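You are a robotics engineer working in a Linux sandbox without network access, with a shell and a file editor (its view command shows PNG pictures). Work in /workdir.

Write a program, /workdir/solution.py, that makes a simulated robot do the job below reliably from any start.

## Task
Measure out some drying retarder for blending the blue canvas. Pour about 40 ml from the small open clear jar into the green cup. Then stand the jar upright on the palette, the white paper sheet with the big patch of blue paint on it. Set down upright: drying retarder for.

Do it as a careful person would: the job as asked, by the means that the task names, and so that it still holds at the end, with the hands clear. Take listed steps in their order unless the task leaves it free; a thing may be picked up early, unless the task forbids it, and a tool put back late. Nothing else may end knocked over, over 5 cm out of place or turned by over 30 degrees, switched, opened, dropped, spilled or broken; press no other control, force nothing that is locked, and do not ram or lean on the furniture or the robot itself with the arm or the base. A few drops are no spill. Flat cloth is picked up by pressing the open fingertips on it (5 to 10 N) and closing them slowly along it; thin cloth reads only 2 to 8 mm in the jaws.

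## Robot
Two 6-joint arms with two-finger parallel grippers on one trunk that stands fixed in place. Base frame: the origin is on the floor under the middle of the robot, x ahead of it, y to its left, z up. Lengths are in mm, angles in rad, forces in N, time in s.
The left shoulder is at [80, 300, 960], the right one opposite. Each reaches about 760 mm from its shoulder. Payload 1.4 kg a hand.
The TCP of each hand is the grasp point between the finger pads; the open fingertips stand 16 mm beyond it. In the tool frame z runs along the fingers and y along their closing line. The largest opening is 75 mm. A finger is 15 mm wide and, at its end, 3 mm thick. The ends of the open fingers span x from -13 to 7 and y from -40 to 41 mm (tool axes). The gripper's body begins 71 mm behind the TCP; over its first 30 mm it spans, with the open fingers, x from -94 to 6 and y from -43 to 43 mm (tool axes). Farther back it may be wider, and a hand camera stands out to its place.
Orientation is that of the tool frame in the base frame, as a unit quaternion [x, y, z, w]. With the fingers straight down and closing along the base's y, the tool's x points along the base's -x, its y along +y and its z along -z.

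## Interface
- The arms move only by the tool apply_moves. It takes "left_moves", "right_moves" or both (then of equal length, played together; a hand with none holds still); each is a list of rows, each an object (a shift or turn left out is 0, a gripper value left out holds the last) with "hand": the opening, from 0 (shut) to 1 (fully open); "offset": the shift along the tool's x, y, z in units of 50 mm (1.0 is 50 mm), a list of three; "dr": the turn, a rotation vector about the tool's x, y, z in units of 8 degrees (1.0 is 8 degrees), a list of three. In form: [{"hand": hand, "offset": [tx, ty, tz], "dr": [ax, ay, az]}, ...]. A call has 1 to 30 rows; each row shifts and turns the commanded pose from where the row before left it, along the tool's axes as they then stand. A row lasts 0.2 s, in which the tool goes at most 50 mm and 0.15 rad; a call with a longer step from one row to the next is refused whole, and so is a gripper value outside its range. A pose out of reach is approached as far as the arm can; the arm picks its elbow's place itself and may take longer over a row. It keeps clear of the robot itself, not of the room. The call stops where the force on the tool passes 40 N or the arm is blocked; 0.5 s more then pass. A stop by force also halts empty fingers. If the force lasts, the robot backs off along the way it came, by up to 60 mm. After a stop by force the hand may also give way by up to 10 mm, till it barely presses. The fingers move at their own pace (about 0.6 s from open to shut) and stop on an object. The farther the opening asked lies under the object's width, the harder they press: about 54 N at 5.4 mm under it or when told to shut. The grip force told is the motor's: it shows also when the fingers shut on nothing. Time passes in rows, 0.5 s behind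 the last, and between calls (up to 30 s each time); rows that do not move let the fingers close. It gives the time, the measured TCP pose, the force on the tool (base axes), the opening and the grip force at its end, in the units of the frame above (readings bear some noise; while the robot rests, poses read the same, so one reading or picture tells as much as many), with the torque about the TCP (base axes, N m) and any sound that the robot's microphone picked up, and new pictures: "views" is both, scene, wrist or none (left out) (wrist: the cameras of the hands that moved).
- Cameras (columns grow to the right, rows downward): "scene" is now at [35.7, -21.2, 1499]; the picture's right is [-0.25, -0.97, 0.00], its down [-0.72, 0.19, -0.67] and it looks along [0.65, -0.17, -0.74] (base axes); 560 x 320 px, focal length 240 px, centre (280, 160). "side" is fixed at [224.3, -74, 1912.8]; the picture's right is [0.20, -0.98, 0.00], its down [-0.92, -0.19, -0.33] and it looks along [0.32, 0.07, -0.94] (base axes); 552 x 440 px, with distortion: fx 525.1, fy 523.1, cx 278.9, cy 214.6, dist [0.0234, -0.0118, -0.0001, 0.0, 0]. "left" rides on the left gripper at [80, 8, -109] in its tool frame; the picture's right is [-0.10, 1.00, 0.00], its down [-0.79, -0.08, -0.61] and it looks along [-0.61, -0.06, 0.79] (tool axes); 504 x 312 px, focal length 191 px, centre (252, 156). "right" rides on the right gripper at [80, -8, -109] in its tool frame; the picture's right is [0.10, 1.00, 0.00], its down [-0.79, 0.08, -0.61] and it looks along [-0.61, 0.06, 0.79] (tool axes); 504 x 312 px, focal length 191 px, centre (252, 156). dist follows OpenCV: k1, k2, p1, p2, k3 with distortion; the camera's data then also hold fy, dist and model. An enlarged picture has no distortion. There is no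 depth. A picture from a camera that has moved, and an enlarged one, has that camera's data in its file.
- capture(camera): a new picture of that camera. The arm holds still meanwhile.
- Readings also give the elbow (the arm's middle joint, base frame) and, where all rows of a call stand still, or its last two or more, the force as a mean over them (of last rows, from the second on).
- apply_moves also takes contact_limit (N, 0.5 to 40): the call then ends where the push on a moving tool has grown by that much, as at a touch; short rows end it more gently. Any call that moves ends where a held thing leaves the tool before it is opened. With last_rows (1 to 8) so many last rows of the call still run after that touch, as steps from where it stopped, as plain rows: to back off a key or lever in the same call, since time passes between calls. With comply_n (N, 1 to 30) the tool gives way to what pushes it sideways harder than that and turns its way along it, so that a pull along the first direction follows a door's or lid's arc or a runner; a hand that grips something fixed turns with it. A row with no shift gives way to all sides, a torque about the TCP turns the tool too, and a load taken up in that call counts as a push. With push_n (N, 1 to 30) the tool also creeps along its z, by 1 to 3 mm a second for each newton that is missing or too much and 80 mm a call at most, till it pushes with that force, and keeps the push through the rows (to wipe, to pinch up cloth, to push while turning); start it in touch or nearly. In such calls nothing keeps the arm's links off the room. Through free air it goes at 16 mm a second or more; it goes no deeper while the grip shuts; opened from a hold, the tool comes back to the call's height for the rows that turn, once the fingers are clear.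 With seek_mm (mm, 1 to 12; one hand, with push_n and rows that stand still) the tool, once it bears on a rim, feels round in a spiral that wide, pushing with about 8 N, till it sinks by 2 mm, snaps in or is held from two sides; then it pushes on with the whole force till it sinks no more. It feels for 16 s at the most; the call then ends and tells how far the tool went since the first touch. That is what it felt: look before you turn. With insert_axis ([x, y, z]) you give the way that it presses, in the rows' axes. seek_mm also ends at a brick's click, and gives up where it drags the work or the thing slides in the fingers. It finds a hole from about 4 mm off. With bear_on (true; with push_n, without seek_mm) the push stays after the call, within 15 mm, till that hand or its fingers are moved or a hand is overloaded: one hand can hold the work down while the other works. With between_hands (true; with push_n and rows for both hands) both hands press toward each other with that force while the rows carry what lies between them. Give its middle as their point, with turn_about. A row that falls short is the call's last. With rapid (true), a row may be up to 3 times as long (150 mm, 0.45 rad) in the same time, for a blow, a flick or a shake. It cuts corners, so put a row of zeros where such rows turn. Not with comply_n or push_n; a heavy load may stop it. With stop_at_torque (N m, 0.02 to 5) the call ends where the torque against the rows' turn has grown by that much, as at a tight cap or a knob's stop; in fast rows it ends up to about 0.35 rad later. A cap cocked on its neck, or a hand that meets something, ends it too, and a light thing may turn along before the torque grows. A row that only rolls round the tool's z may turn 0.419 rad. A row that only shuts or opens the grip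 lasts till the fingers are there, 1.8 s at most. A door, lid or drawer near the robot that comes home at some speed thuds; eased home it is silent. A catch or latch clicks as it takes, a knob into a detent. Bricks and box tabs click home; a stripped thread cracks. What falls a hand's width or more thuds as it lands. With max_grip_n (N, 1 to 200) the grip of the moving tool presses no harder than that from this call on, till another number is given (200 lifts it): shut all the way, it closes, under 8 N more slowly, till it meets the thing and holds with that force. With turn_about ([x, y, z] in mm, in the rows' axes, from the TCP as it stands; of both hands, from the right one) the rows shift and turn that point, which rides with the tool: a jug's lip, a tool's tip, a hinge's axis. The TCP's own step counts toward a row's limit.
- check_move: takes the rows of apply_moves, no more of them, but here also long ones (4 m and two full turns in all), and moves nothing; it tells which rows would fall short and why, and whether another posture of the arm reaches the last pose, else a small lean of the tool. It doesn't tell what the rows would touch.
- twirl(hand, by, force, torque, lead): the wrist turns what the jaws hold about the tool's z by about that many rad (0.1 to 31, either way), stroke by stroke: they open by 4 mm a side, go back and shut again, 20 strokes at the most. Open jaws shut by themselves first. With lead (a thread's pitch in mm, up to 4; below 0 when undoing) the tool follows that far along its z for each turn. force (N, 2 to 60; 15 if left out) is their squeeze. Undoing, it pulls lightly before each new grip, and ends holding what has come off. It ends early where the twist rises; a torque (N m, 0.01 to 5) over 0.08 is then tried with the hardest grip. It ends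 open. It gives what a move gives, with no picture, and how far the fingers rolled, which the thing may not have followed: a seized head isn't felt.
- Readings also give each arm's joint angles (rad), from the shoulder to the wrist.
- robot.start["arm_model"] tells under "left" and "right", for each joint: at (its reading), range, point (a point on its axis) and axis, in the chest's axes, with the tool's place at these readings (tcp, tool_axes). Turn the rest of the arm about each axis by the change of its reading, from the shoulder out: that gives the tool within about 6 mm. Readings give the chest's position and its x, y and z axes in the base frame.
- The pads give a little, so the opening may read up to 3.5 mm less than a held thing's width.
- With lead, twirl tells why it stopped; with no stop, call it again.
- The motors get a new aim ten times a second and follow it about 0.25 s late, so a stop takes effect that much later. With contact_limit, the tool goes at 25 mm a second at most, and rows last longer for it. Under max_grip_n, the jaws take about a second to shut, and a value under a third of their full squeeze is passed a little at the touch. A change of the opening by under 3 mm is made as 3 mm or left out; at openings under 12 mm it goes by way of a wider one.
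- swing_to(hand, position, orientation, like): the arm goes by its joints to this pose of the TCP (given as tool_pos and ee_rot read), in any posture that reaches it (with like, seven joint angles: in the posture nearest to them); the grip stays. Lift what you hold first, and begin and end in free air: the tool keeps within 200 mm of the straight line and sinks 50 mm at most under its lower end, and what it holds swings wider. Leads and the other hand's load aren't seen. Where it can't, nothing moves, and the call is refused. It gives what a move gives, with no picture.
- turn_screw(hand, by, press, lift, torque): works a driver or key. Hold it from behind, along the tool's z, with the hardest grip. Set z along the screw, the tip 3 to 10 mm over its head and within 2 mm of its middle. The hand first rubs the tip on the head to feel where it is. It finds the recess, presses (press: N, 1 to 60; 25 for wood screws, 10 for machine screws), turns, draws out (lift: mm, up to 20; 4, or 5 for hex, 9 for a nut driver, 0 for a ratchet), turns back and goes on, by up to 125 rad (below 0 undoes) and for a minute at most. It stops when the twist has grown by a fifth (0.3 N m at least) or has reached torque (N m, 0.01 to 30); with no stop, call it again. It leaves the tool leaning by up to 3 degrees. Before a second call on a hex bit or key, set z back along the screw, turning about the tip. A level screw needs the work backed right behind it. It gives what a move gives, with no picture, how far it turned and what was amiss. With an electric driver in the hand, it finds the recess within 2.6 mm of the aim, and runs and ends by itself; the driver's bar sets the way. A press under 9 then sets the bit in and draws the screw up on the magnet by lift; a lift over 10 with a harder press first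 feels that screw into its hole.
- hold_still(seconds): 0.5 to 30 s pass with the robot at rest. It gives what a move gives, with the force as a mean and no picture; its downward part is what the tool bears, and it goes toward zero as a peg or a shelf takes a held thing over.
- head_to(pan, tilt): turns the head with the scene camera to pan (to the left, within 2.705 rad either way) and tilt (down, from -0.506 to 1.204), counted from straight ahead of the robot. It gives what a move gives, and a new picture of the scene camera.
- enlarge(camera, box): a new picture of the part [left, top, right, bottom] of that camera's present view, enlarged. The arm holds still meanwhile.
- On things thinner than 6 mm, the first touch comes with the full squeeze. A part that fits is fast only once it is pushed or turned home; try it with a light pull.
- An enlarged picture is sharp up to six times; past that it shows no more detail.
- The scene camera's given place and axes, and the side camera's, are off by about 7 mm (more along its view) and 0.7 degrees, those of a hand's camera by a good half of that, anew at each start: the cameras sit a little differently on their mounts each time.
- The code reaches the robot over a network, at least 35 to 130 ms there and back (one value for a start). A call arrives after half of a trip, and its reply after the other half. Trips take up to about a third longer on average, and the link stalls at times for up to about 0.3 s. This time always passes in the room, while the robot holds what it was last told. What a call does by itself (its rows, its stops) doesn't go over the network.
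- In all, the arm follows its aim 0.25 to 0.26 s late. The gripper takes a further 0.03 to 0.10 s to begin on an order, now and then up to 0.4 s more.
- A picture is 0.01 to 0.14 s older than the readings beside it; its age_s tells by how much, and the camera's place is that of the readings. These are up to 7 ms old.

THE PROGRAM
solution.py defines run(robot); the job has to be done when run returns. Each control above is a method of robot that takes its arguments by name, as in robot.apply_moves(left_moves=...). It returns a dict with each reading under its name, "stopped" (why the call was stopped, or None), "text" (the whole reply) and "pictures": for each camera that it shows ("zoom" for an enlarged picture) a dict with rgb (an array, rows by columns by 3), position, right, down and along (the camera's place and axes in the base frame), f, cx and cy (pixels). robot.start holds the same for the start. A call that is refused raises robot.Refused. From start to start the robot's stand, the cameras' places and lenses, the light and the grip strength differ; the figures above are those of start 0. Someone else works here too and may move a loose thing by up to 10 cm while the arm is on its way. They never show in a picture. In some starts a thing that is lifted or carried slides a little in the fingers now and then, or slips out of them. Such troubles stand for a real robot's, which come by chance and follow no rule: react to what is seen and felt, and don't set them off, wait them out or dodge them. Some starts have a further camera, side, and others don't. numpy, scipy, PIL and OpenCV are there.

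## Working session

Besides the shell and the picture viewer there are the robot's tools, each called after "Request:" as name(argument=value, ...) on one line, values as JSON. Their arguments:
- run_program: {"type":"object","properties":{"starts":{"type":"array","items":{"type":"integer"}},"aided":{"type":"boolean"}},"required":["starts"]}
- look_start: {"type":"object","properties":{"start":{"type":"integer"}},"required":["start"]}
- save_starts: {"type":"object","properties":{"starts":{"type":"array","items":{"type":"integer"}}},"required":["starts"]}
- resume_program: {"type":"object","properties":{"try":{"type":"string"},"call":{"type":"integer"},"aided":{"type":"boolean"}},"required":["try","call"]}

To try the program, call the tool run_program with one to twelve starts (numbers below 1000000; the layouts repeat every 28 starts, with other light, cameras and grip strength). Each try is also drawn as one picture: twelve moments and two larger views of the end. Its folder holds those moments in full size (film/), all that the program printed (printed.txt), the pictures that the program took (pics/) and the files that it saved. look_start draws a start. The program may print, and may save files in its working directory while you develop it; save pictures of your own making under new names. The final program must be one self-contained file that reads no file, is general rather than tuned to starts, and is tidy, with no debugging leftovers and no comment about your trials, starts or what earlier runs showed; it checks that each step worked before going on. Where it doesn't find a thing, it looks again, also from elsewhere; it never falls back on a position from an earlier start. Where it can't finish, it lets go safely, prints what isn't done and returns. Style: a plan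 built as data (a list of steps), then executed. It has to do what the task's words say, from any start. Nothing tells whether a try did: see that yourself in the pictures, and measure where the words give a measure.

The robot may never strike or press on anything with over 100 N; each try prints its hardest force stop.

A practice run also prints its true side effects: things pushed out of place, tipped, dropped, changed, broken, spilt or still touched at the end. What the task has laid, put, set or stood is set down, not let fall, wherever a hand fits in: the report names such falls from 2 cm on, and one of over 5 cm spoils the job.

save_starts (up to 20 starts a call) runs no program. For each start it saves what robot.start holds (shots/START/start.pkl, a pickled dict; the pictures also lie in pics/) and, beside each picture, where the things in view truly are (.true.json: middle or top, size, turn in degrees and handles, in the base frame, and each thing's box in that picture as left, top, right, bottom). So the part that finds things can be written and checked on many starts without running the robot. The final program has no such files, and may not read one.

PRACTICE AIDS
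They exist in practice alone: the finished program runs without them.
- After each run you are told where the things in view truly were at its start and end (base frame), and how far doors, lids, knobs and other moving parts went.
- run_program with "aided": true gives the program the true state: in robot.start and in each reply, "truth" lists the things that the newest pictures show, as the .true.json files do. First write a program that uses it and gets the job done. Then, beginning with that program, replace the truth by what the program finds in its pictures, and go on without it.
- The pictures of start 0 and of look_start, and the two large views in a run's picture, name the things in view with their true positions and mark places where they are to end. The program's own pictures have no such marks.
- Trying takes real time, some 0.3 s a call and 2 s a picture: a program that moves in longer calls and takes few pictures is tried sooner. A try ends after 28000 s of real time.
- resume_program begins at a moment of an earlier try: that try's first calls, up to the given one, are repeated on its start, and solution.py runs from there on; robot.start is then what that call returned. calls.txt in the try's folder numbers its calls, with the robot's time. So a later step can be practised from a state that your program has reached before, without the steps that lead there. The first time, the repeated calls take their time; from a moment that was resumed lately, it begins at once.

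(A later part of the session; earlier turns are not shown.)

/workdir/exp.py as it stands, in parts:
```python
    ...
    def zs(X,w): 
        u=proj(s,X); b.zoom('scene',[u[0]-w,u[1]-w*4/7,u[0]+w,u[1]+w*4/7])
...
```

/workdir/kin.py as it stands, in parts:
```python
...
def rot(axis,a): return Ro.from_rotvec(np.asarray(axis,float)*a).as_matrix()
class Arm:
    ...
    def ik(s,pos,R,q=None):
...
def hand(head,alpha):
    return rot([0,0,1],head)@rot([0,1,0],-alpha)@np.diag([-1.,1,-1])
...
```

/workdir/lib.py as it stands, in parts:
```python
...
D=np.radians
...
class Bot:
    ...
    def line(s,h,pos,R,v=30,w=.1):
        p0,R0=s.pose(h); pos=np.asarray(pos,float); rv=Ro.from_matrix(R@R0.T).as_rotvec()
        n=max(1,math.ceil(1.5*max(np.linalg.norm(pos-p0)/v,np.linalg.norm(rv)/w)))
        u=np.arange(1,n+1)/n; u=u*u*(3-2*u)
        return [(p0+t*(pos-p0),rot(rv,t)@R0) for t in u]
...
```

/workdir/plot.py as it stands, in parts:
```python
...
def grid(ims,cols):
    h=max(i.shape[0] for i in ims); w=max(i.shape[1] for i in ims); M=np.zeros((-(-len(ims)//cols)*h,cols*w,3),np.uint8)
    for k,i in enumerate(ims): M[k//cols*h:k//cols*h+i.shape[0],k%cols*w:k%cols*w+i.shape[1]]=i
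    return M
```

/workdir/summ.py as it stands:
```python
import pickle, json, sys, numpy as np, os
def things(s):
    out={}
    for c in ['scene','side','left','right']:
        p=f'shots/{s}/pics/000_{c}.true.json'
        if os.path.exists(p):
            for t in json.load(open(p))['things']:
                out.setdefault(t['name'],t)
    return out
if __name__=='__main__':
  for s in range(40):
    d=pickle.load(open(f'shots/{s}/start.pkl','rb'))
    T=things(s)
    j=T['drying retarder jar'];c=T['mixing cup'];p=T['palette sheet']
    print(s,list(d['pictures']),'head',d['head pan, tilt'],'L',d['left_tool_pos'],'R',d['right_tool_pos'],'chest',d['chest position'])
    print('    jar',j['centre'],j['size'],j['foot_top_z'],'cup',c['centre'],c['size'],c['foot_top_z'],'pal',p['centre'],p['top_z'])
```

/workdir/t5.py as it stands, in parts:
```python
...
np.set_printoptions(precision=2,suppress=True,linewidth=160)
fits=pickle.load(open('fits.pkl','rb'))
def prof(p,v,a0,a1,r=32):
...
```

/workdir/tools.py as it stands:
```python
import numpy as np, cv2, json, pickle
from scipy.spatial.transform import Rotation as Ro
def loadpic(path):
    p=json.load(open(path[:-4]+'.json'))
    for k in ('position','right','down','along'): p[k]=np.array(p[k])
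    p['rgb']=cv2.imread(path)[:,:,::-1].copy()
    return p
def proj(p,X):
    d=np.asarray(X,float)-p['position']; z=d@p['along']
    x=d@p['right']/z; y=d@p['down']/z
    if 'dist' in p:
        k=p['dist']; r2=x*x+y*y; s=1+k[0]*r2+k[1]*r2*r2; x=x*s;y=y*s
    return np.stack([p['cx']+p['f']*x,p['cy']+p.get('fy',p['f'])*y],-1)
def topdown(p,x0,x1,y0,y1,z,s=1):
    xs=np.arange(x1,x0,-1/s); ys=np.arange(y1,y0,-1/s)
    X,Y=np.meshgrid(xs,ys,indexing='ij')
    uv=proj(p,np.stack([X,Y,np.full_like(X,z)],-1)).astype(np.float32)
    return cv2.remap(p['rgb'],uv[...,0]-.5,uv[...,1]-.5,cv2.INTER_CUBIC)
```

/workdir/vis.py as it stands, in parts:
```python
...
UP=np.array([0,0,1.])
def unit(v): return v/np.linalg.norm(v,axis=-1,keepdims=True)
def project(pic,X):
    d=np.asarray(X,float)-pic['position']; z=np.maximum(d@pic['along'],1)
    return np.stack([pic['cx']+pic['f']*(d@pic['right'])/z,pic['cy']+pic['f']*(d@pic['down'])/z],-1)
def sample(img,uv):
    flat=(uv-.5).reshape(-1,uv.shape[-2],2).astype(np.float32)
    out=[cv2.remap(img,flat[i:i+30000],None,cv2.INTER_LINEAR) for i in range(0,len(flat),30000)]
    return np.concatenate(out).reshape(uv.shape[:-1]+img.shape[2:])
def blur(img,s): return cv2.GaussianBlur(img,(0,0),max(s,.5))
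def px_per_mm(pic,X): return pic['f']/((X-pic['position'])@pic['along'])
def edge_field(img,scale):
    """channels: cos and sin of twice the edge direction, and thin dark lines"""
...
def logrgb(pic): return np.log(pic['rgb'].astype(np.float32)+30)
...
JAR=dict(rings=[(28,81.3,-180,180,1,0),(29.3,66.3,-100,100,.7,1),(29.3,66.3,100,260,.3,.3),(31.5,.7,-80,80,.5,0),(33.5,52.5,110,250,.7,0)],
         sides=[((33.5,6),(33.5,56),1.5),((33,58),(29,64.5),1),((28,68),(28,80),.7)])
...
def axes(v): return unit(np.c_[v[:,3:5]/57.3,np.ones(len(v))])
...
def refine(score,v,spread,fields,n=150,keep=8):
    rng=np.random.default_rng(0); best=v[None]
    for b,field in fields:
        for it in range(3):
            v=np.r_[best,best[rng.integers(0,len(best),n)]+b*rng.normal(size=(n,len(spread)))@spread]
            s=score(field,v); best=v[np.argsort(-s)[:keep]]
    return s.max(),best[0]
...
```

View /workdir/view/a.png

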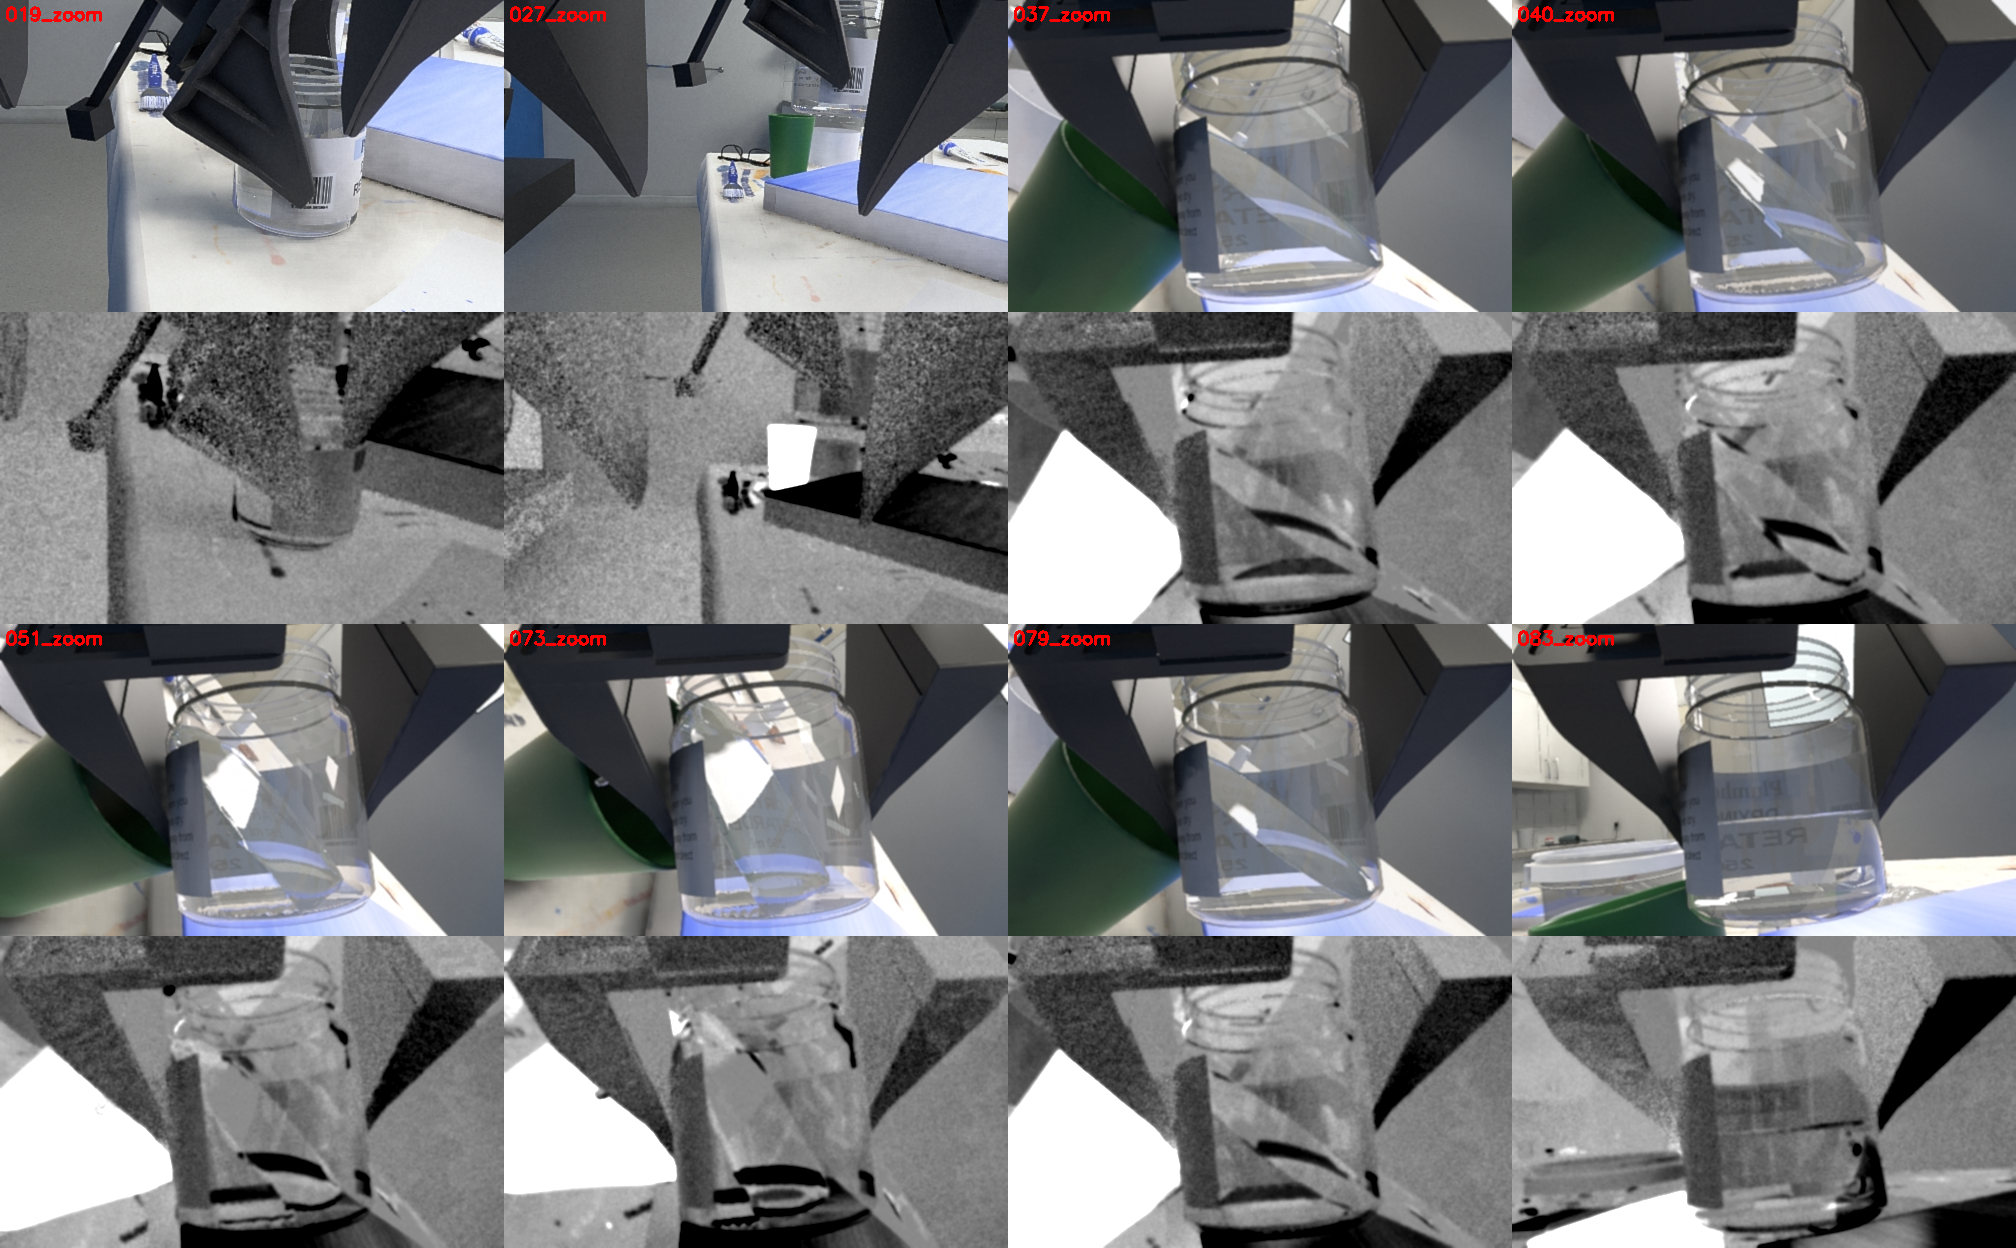

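```bash
cd /workdir; cat > t7.py <<'E'
from vis import *
from tools import topdown
from summ import things
ims=[]
for s in (0,4,8):
    p=loadpic(f'runs/010_start{s}/pics/007_zoom.png'); T=things(s); c=np.array(T['palette sheet']['centre']); 
    J=np.array(T['drying retarder jar']['centre'])
    im=topdown(p,c[0]-190,c[0]+190,c[1]-190,c[1]+240,860,1.5)[:,:,::-1].copy()
    f=lambda X:(int((c[1]+240-X[1])*1.5),int((c[0]+190-X[0])*1.5))
    cv2.circle(im,f(c),50,(0,0,255),1); cv2.circle(im,f(J),50,(0,0,255),1)
    for k in T['palette sheet']['corners']: cv2.circle(im,f(k),4,(0,0,255),-1)
    ims.append(im)
cv2.imwrite('view/a.png',np.hstack(ims))
E
python3 t7.py
```

```text
(no output)
```

View /workdir/view/a.png

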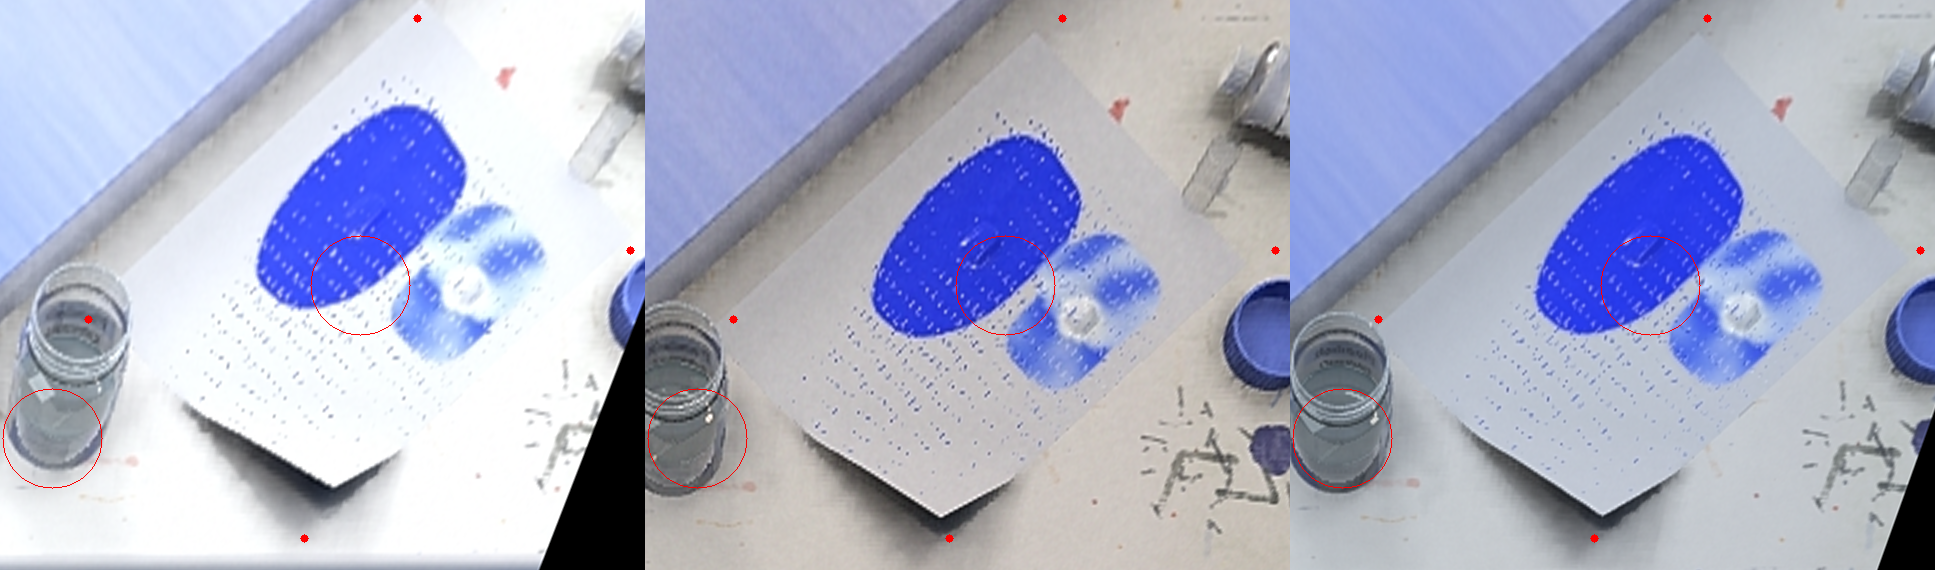

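```bash
cd /workdir; cat > t8.py <<'E'
from vis import *
import pickle
from plot import *
np.set_printoptions(precision=1,suppress=True,linewidth=200)
ims=[]
for s in (0,3):
  log=pickle.load(open(f'runs/010_start{s}/log.pkl','rb'))
  for h,f in (('left','013'),('right','020')):
    p=loadpic(f'runs/010_start{s}/pics/{f}_zoom.png')
    r=min((r for t,r in log if h+'_tool_pos' in r),key=lambda r:np.linalg.norm(np.array(r[h+'_tool_pos'])+Ro.from_quat(r[h+'_ee_rot']).apply([80,8 if h=='left' else -8,-109])-p['position']))
    R=Ro.from_quat(r[h+'_ee_rot']).as_matrix(); t=np.array(r[h+'_tool_pos'])
    im=cv2.resize(np.clip(p['rgb'][:,:,::-1]*1.5,0,255).astype(np.uint8),None,fx=1.9,fy=1.9,interpolation=cv2.INTER_CUBIC)
    for sg in (1,-1):
        for X,c in (([-13,37.5,16],(0,0,255)),([7,37.5,16],(0,255,0)),([7,40.5,16],(0,255,0)),([0,37.5,0],(255,0,0)),([-94,37.5,-71],(0,255,255)),([6,37.5,-30],(255,0,255)),([-3,37.5,16],(255,255,0))):
            u=project(p,t+R@(np.array(X)*[1,sg,1]))*1.9; cv2.circle(im,(int(u[0]),int(u[1])),3,c,-1)
    ims.append(im)
cv2.imwrite('view/a.png',grid(ims,2))
E
python3 t8.py
```

```text
(no output)
```

View /workdir/view/a.png

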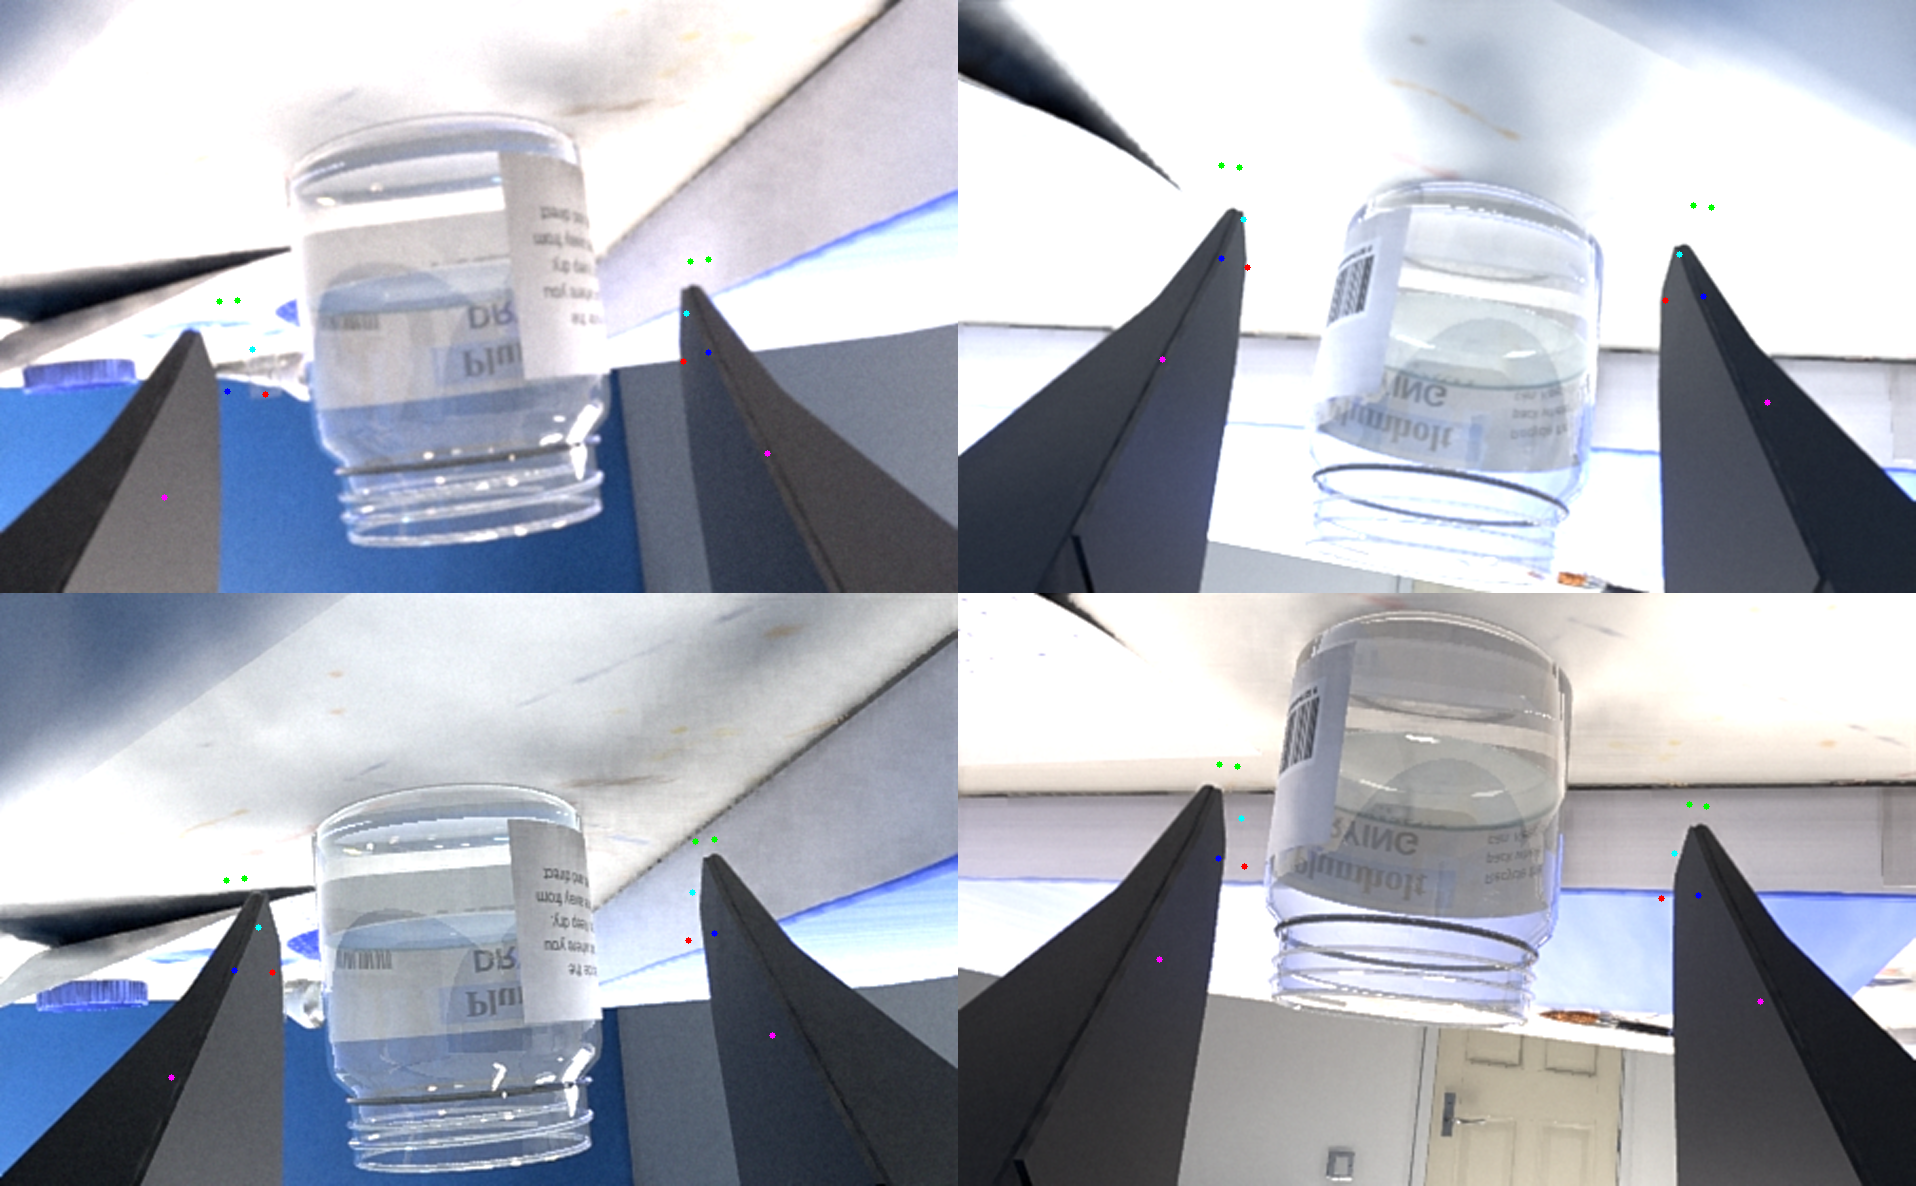

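```bash
cd /workdir; cat > t9.py <<'E'
from vis import *
import pickle,time
from plot import *
np.set_printoptions(precision=1,suppress=True,linewidth=200)
def toolcam(p,t,R): return dict(p,position=R.T@(p['position']-t),right=R.T@p['right'],down=R.T@p['down'],along=R.T@p['along'])
log=pickle.load(open('runs/010_start0/log.pkl','rb')); h='right'
p=loadpic('runs/010_start0/pics/020_zoom.png')
r=min((r for t,r in log if h+'_tool_pos' in r),key=lambda r:np.linalg.norm(np.array(r[h+'_tool_pos'])+Ro.from_quat(r[h+'_ee_rot']).apply([80,-8,-109])-p['position']))
c0=toolcam(p,np.array(r[h+'_tool_pos']),Ro.from_quat(r[h+'_ee_rot']).as_matrix())
A=[(1916,500),(1752,346),(1690,247),(1678,247),(1662,305),(1661,390),(1664,590)]
B=[(958,465),(1160,297),(1229,210),(1241,212),(1247,262),(1232,400),(1200,590)]
def model(off):
    out=[]
    for P,s in ((A,1),(B,-1)):
        Q=[]
        for i,(u,v) in enumerate(P):
            d=c0['along']+((u-958)/1.9-c0['cx'])/c0['f']*c0['right']+(v/1.9-c0['cy'])/c0['f']*c0['down']; e=c0['position']+off
            k,val=(0,6) if i<2 else (2,15) if i<4 else (1,s*37.5)
            Q.append((e+d*(val-e[k])/d[k])*[1,s,1])
        out.append(Q)
    return np.array(out)
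def fit_fingers(cam,M):
    t=np.linspace(.1,.9,9)[:,None,None]; P=(M[:-1]+t*np.diff(M,axis=0)).reshape(-1,3); T=np.tile(np.diff(M,axis=0),(9,1))
    P=np.r_[P,P*[1,-1,1]]; T=np.r_[T,-T*[1,-1,1]]
    g=logrgb(cam).mean(2); k=px_per_mm(cam,np.zeros(3))
    uv=project(cam,P); tt=unit(project(cam,P+.01*T)-uv); n=np.c_[-tt[:,1],tt[:,0]]
    def score(f,v): 
        u=project(cam,P-v[:,None]); return np.tanh((sample(f[1],u+n*f[0])-sample(f[1],u-n*f[0]))*4).mean(1)
    o=np.arange(-12,12.1,1.5); V=np.stack(np.meshgrid(o,o,o),-1).reshape(-1,3)
    fields=[(b,(max(b*k,.7),blur(g,b*k*.7))) for b in (1.2,.6,.3)]
    v=V[score(fields[0][1],V).argmax()]
    return refine(score,v,np.eye(3)*.8,fields)
S={h:[] for h in('left','right')}
for s in range(40):
    d=pickle.load(open(f'shots/{s}/start.pkl','rb'))
    for h in S: S[h].append(toolcam(d['pictures'][h],np.array(d[h+'_tool_pos']),Ro.from_quat(d[h+'_ee_rot']).as_matrix()))
off=np.zeros(3)
for it in range(3):
    M=model(off); print(M.transpose(1,0,2).reshape(-1,6)); M=M.mean(0)
    F={h:[fit_fingers(c,M) for c in S[h]] for h in S}
    for h in S:
        V=np.array([f[1] for f in F[h]]); print(h,V.mean(0),V.std(0),abs(V).max(0),np.round(sorted(f[0] for f in F[h])[::8],2).tolist())
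    off=off-np.mean([f[1] for h in S for f in F[h]],0)
    print('off',off,'start0 right',F['right'][0],fit_fingers(c0,M))
print(M.round(1).tolist())
E
python3 t9.py
```

```text
[[  6.   50.8 -44.5   6.   53.3 -48.2]
 [  6.   38.5 -18.9   6.   41.  -18. ]
 [ -0.6  38.6  15.   -0.7  39.6  15. ]
 [ -0.8  36.5  15.   -0.9  37.6  15. ]
 [-15.   37.5  17.2 -11.9  37.5  16.2]
 [-25.   37.5   5.1 -28.5  37.5  -1.4]
 [-44.3  37.5 -23.1 -42.5  37.5 -29.2]]
left [-8.1 -0.4  3.2] [3.2 2.5 3.7] [13.5  4.8 13. ] [0.7300000190734863, 0.8399999737739563, 0.8600000143051147, 0.8799999952316284, 0.9200000166893005]
right [-8.6 -0.2  4.9] [3.  2.  3.7] [16.3  4.3 11.7] [0.8299999833106995, 0.8700000047683716, 0.9100000262260437, 0.9200000166893005, 0.9399999976158142]
off [ 8.3  0.3 -4.1] start0 right (np.float32(0.8554731), array([-0.5,  0.5,  0.4])) (np.float32(0.95806664), array([-0. ,  0.7, -1. ]))
[[  6.   57.8 -41.2   6.   58.2 -45.3]
 [  6.   44.1 -12.6   6.   44.6 -11.6]
 [  5.2  40.4  15.    5.   40.3  15. ]
 [  5.   38.3  15.    4.8  38.3  15. ]
 [ -6.1  37.5  12.3  -4.5  37.5  13.4]
 [-16.   37.5   0.3 -21.2  37.5  -4.3]
 [-35.1  37.5 -27.8 -35.4  37.5 -32.4]]
left [-0.2 -0.1 -0.8] [3.4 2.6 3.8] [9.8 4.7 9.1] [0.7900000214576721, 0.8700000047683716, 0.8899999856948853, 0.9300000071525574, 0.949999988079071]
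right [-0.9 -0.6  1.2] [3.3 2.1 3.8] [9.1 4.1 8.4] [0.8700000047683716, 0.9100000262260437, 0.9300000071525574, 0.949999988079071, 0.9700000286102295]
off [ 8.9  0.6 -4.3] start0 right (np.float32(0.8728616), array([ 7.7,  0.3, -3.2])) (np.float32(0.9838695), array([ 8.4,  0.5, -4.9]))
[[  6.   58.6 -40.9   6.   58.2 -45. ]
 [  6.   44.8 -12.1   6.   44.5 -11.1]
 [  5.6  40.8  15.    5.4  40.   15. ]
 [  5.4  38.7  15.    5.2  38.   15. ]
 [ -4.8  37.5  11.2  -5.   37.5  14.6]
 [-14.7  37.5  -0.8 -21.9  37.5  -3.3]
 [-33.7  37.5 -28.6 -36.2  37.5 -31.7]]
left [ 0.3 -0.1 -0.9] [3.4 2.6 3.8] [10.3  4.7  9.1] [0.7799999713897705, 0.8700000047683716, 0.8899999856948853, 0.9300000071525574, 0.949999988079071]
right [-0.4 -0.6  1.2] [3.3 2.1 3.8] [8.7 4.2 8.3] [0.8700000047683716, 0.9100000262260437, 0.9300000071525574, 0.9399999976158142, 0.9700000286102295]
off [ 9.   1.  -4.4] start0 right (np.float32(0.87276465), array([ 8.2,  0.3, -3.2])) (np.float32(0.98366165), array([ 8.8,  0.4, -5. ]))
[[6.0, 58.4, -42.9], [6.0, 44.6, -11.6], [5.5, 40.4, 15.0], [5.3, 38.3, 15.0], [-4.9, 37.5, 12.9], [-18.3, 37.5, -2.0], [-34.9, 37.5, -30.2]]
```

```bash
cd /workdir; cat > t10.py <<'E'
from kin import *
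np.set_printoptions(precision=2,suppress=True,linewidth=200)
d=pickle.load(open('shots/1/start.pkl','rb')); D=np.radians
A=Arm(d['arm_model']['left'],np.array(d['chest position'])); print(A.pt,A.ax,A.rng,A.tcp)
for z in (893,1020):
  for al in (30,35,40,45,50,55,60):
    ok=[r for r in range(250,780,10) if A.ik(np.array([A.pt[0][0]+r,300,z]),hand(0,D(al)))[1]<1]
    print(z,al,ok[0],ok[-1],end=' | ')
  print()
for al in (45,50,55):
  for cup in ([580,200],[530,300],[480,300],[480,220],[420,300],[620,130]):
    rad=np.degrees(np.arctan2(cup[1]-300,cup[0]-A.pt[0][0])); out=[]
    for dh in (-10,0,10,20,30,40):
        hd=rad+dh; phi=62
        R0=hand(D(hd),D(al)); pd=np.array([np.cos(D(hd+phi)),np.sin(D(hd+phi)),0]); ax=np.cross([0,0,1],pd); es=[];qs=[]
        for th,zl in ((0,1055),(20,1052),(40,1030),(60,1000),(82,995)):
            T=rot(ax,D(th)); p=np.r_[cup,zl]-10*pd-T@(28*pd+[0,0,48])
            q,e=A.ik(p,T@R0,qs[-1] if qs else None); es.append(e);qs.append(q)
        qs=np.array(qs); m=np.minimum(qs-A.rng[:,0],A.rng[:,1]-qs).min(0)
        out.append('%d:%.0f/%.2f(j%d)'%(dh,max(es),m.min(),m.argmin()))
    print(al,cup,*out)
E
python3 t10.py
```

```text
[[  60.   299.9  919. ]
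 [  80.   300.   959.9]
 [ 115.3  300.2 1221.5]
 [ 349.2  301.3 1127. ]
 [ 388.6  301.6 1053. ]
 [ 349.   301.5 1017.7]] [[ 0.    0.   -1.  ]
 [-0.01  1.    0.  ]
 [-0.01  1.    0.  ]
 [-0.01  1.    0.  ]
 [ 1.    0.01 -0.  ]
 [ 0.   -0.    1.  ]] [[-2.58  3.02]
 [-1.54  2.06]
 [ 0.03  3.05]
 [-1.54  1.54]
 [ 0.03  3.11]
 [-2.06  2.06]] [304.9 302.2 886.8]
893 30 250 590 | 893 35 250 610 | 893 40 250 630 | 893 45 250 650 | 893 50 250 670 | 893 55 250 690 | 893 60 250 710 | 
1020 30 250 530 | 1020 35 250 550 | 1020 40 250 580 | 1020 45 250 600 | 1020 50 250 630 | 1020 55 250 650 | 1020 60 250 670 | 
45 [580, 200] -10:76/0.00(j3) 0:5/0.00(j3) 10:0/0.47(j4) 20:0/0.57(j4) 30:0/0.68(j3) 40:0/0.52(j3)
45 [530, 300] -10:84/0.00(j3) 0:0/0.31(j3) 10:0/0.45(j4) 20:0/0.55(j4) 30:0/0.69(j4) 40:0/0.62(j5)
45 [480, 300] -10:23/0.00(j3) 0:0/0.36(j3) 10:0/0.44(j4) 20:0/0.54(j4) 30:0/0.67(j4) 40:0/0.64(j5)
45 [480, 220] -10:27/0.00(j3) 0:0/0.36(j3) 10:0/0.44(j4) 20:0/0.54(j4) 30:0/0.68(j4) 40:0/0.63(j5)
45 [420, 300] -10:5/0.00(j3) 0:0/0.36(j3) 10:0/0.43(j4) 20:0/0.51(j4) 30:0/0.64(j4) 40:0/0.67(j5)
45 [620, 130] -10:67/0.16(j3) 0:36/0.27(j3) 10:4/0.21(j2) 20:0/0.41(j2) 30:3/0.21(j2) 40:20/0.47(j3)
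50 [580, 200] -10:21/0.00(j3) 0:0/0.41(j3) 10:0/0.53(j4) 20:0/0.66(j4) 30:0/0.73(j5) 40:0/0.58(j5)
50 [530, 300] -10:0/0.04(j3) 0:0/0.44(j4) 10:0/0.52(j4) 20:0/0.64(j4) 30:0/0.75(j5) 40:0/0.59(j5)
50 [480, 300] -10:0/0.14(j3) 0:0/0.44(j4) 10:0/0.50(j4) 20:0/0.62(j4) 30:0/0.77(j5) 40:0/0.61(j5)
50 [480, 220] -10:0/0.13(j3) 0:0/0.44(j4) 10:0/0.50(j4) 20:0/0.62(j4) 30:0/0.77(j5) 40:0/0.61(j5)
50 [420, 300] -10:0/0.16(j3) 0:0/0.43(j4) 10:0/0.48(j4) 20:0/0.59(j4) 30:0/0.74(j4) 40:0/0.63(j5)
50 [620, 130] -10:48/0.00(j3) 0:20/0.11(j2) 10:0/0.54(j4) 20:0/0.67(j4) 30:0/0.61(j3) 40:566/0.00(j1)
55 [580, 200] -10:0/0.07(j3) 0:0/0.50(j4) 10:0/0.61(j4) 20:0/0.75(j4) 30:0/0.70(j5) 40:0/0.56(j5)
55 [530, 300] -10:0/0.31(j3) 0:0/0.49(j4) 10:0/0.59(j4) 20:0/0.73(j4) 30:0/0.71(j5) 40:0/0.57(j5)
55 [480, 300] -10:0/0.36(j3) 0:0/0.48(j4) 10:0/0.57(j4) 20:0/0.71(j4) 30:0/0.73(j5) 40:0/0.58(j5)
55 [480, 220] -10:0/0.35(j3) 0:0/0.48(j4) 10:0/0.57(j4) 20:0/0.71(j4) 30:0/0.73(j5) 40:0/0.58(j5)
55 [420, 300] -10:0/0.34(j3) 0:0/0.46(j4) 10:0/0.54(j4) 20:0/0.67(j4) 30:0/0.70(j2) 40:0/0.60(j5)
55 [620, 130] -10:33/0.06(j3) 0:2/0.21(j2) 10:0/0.62(j4) 20:0/0.76(j4) 30:0/0.69(j5) 40:0/0.56(j5)
```

```bash
cd /workdir; cat > t11.py <<'E'
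from vis import *
import pickle
from plot import *
np.set_printoptions(precision=2,suppress=True,linewidth=200)
fits=pickle.load(open('fits.pkl','rb'))
# mean edge strength of a ring (r,z) over all fitted pictures, by arc
def ringmap(sel,a0,a1):
    rs=np.arange(22,37,.2); zs=np.arange(-4,88,.2); M=np.zeros((len(zs),len(rs),2))
    for f,v in sel:
        p=loadpic(f); F=edge_field(logrgb(p),px_per_mm(p,v[:3]+40*UP)); ax=axes(v[None])[0]
        to=p['position']-v[:3]; e1=unit(to-(to@ax)*ax); e2=np.cross(ax,e1); a=np.radians(np.arange(a0,a1,3.))
        ring=np.outer(np.cos(a),e1)+np.outer(np.sin(a),e2); T=np.outer(-np.sin(a),e1)+np.outer(np.cos(a),e2)
        P=v[:3]+rs[None,:,None,None]*ring+zs[:,None,None,None]*ax
        uv=project(p,P); t=unit(project(p,P+.1*T)-uv); s=sample(F,uv)
        M[...,0]+=(s[...,0]*(t[...,1]**2-t[...,0]**2)-2*s[...,1]*t[...,0]*t[...,1]).mean(-1); M[...,1]+=s[...,2].mean(-1)
    return M/len(sel)
ims=[]
for sel in (fits[0::3],fits[1::3],fits[2::3]):
    for a0,a1 in ((-80,80),(100,260)):
        M=ringmap(sel,a0,a1)
        for c in (0,1):
            im=cv2.cvtColor(np.clip(60+300*M[::-1,:,c],0,255).astype(np.uint8),cv2.COLOR_GRAY2BGR); im=cv2.resize(im,None,fx=2,fy=2)
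            for z in range(0,90,10): cv2.putText(im,'-%d'%z,(0,int((88-z)*10)+4),0,.4,(0,255,255))
            for r in (25,30,35): cv2.line(im,((r-22)*10,0),((r-22)*10,10),(0,255,255))
            for r,z,*_ in JAR['rings']: cv2.circle(im,(int((r-22)*10),int((88-z)*10)),2,(0,0,255),-1)
            ims.append(im)
cv2.imwrite('view/a.png',np.hstack(ims))
E
python3 t11.py
```

```text
(no output)
```

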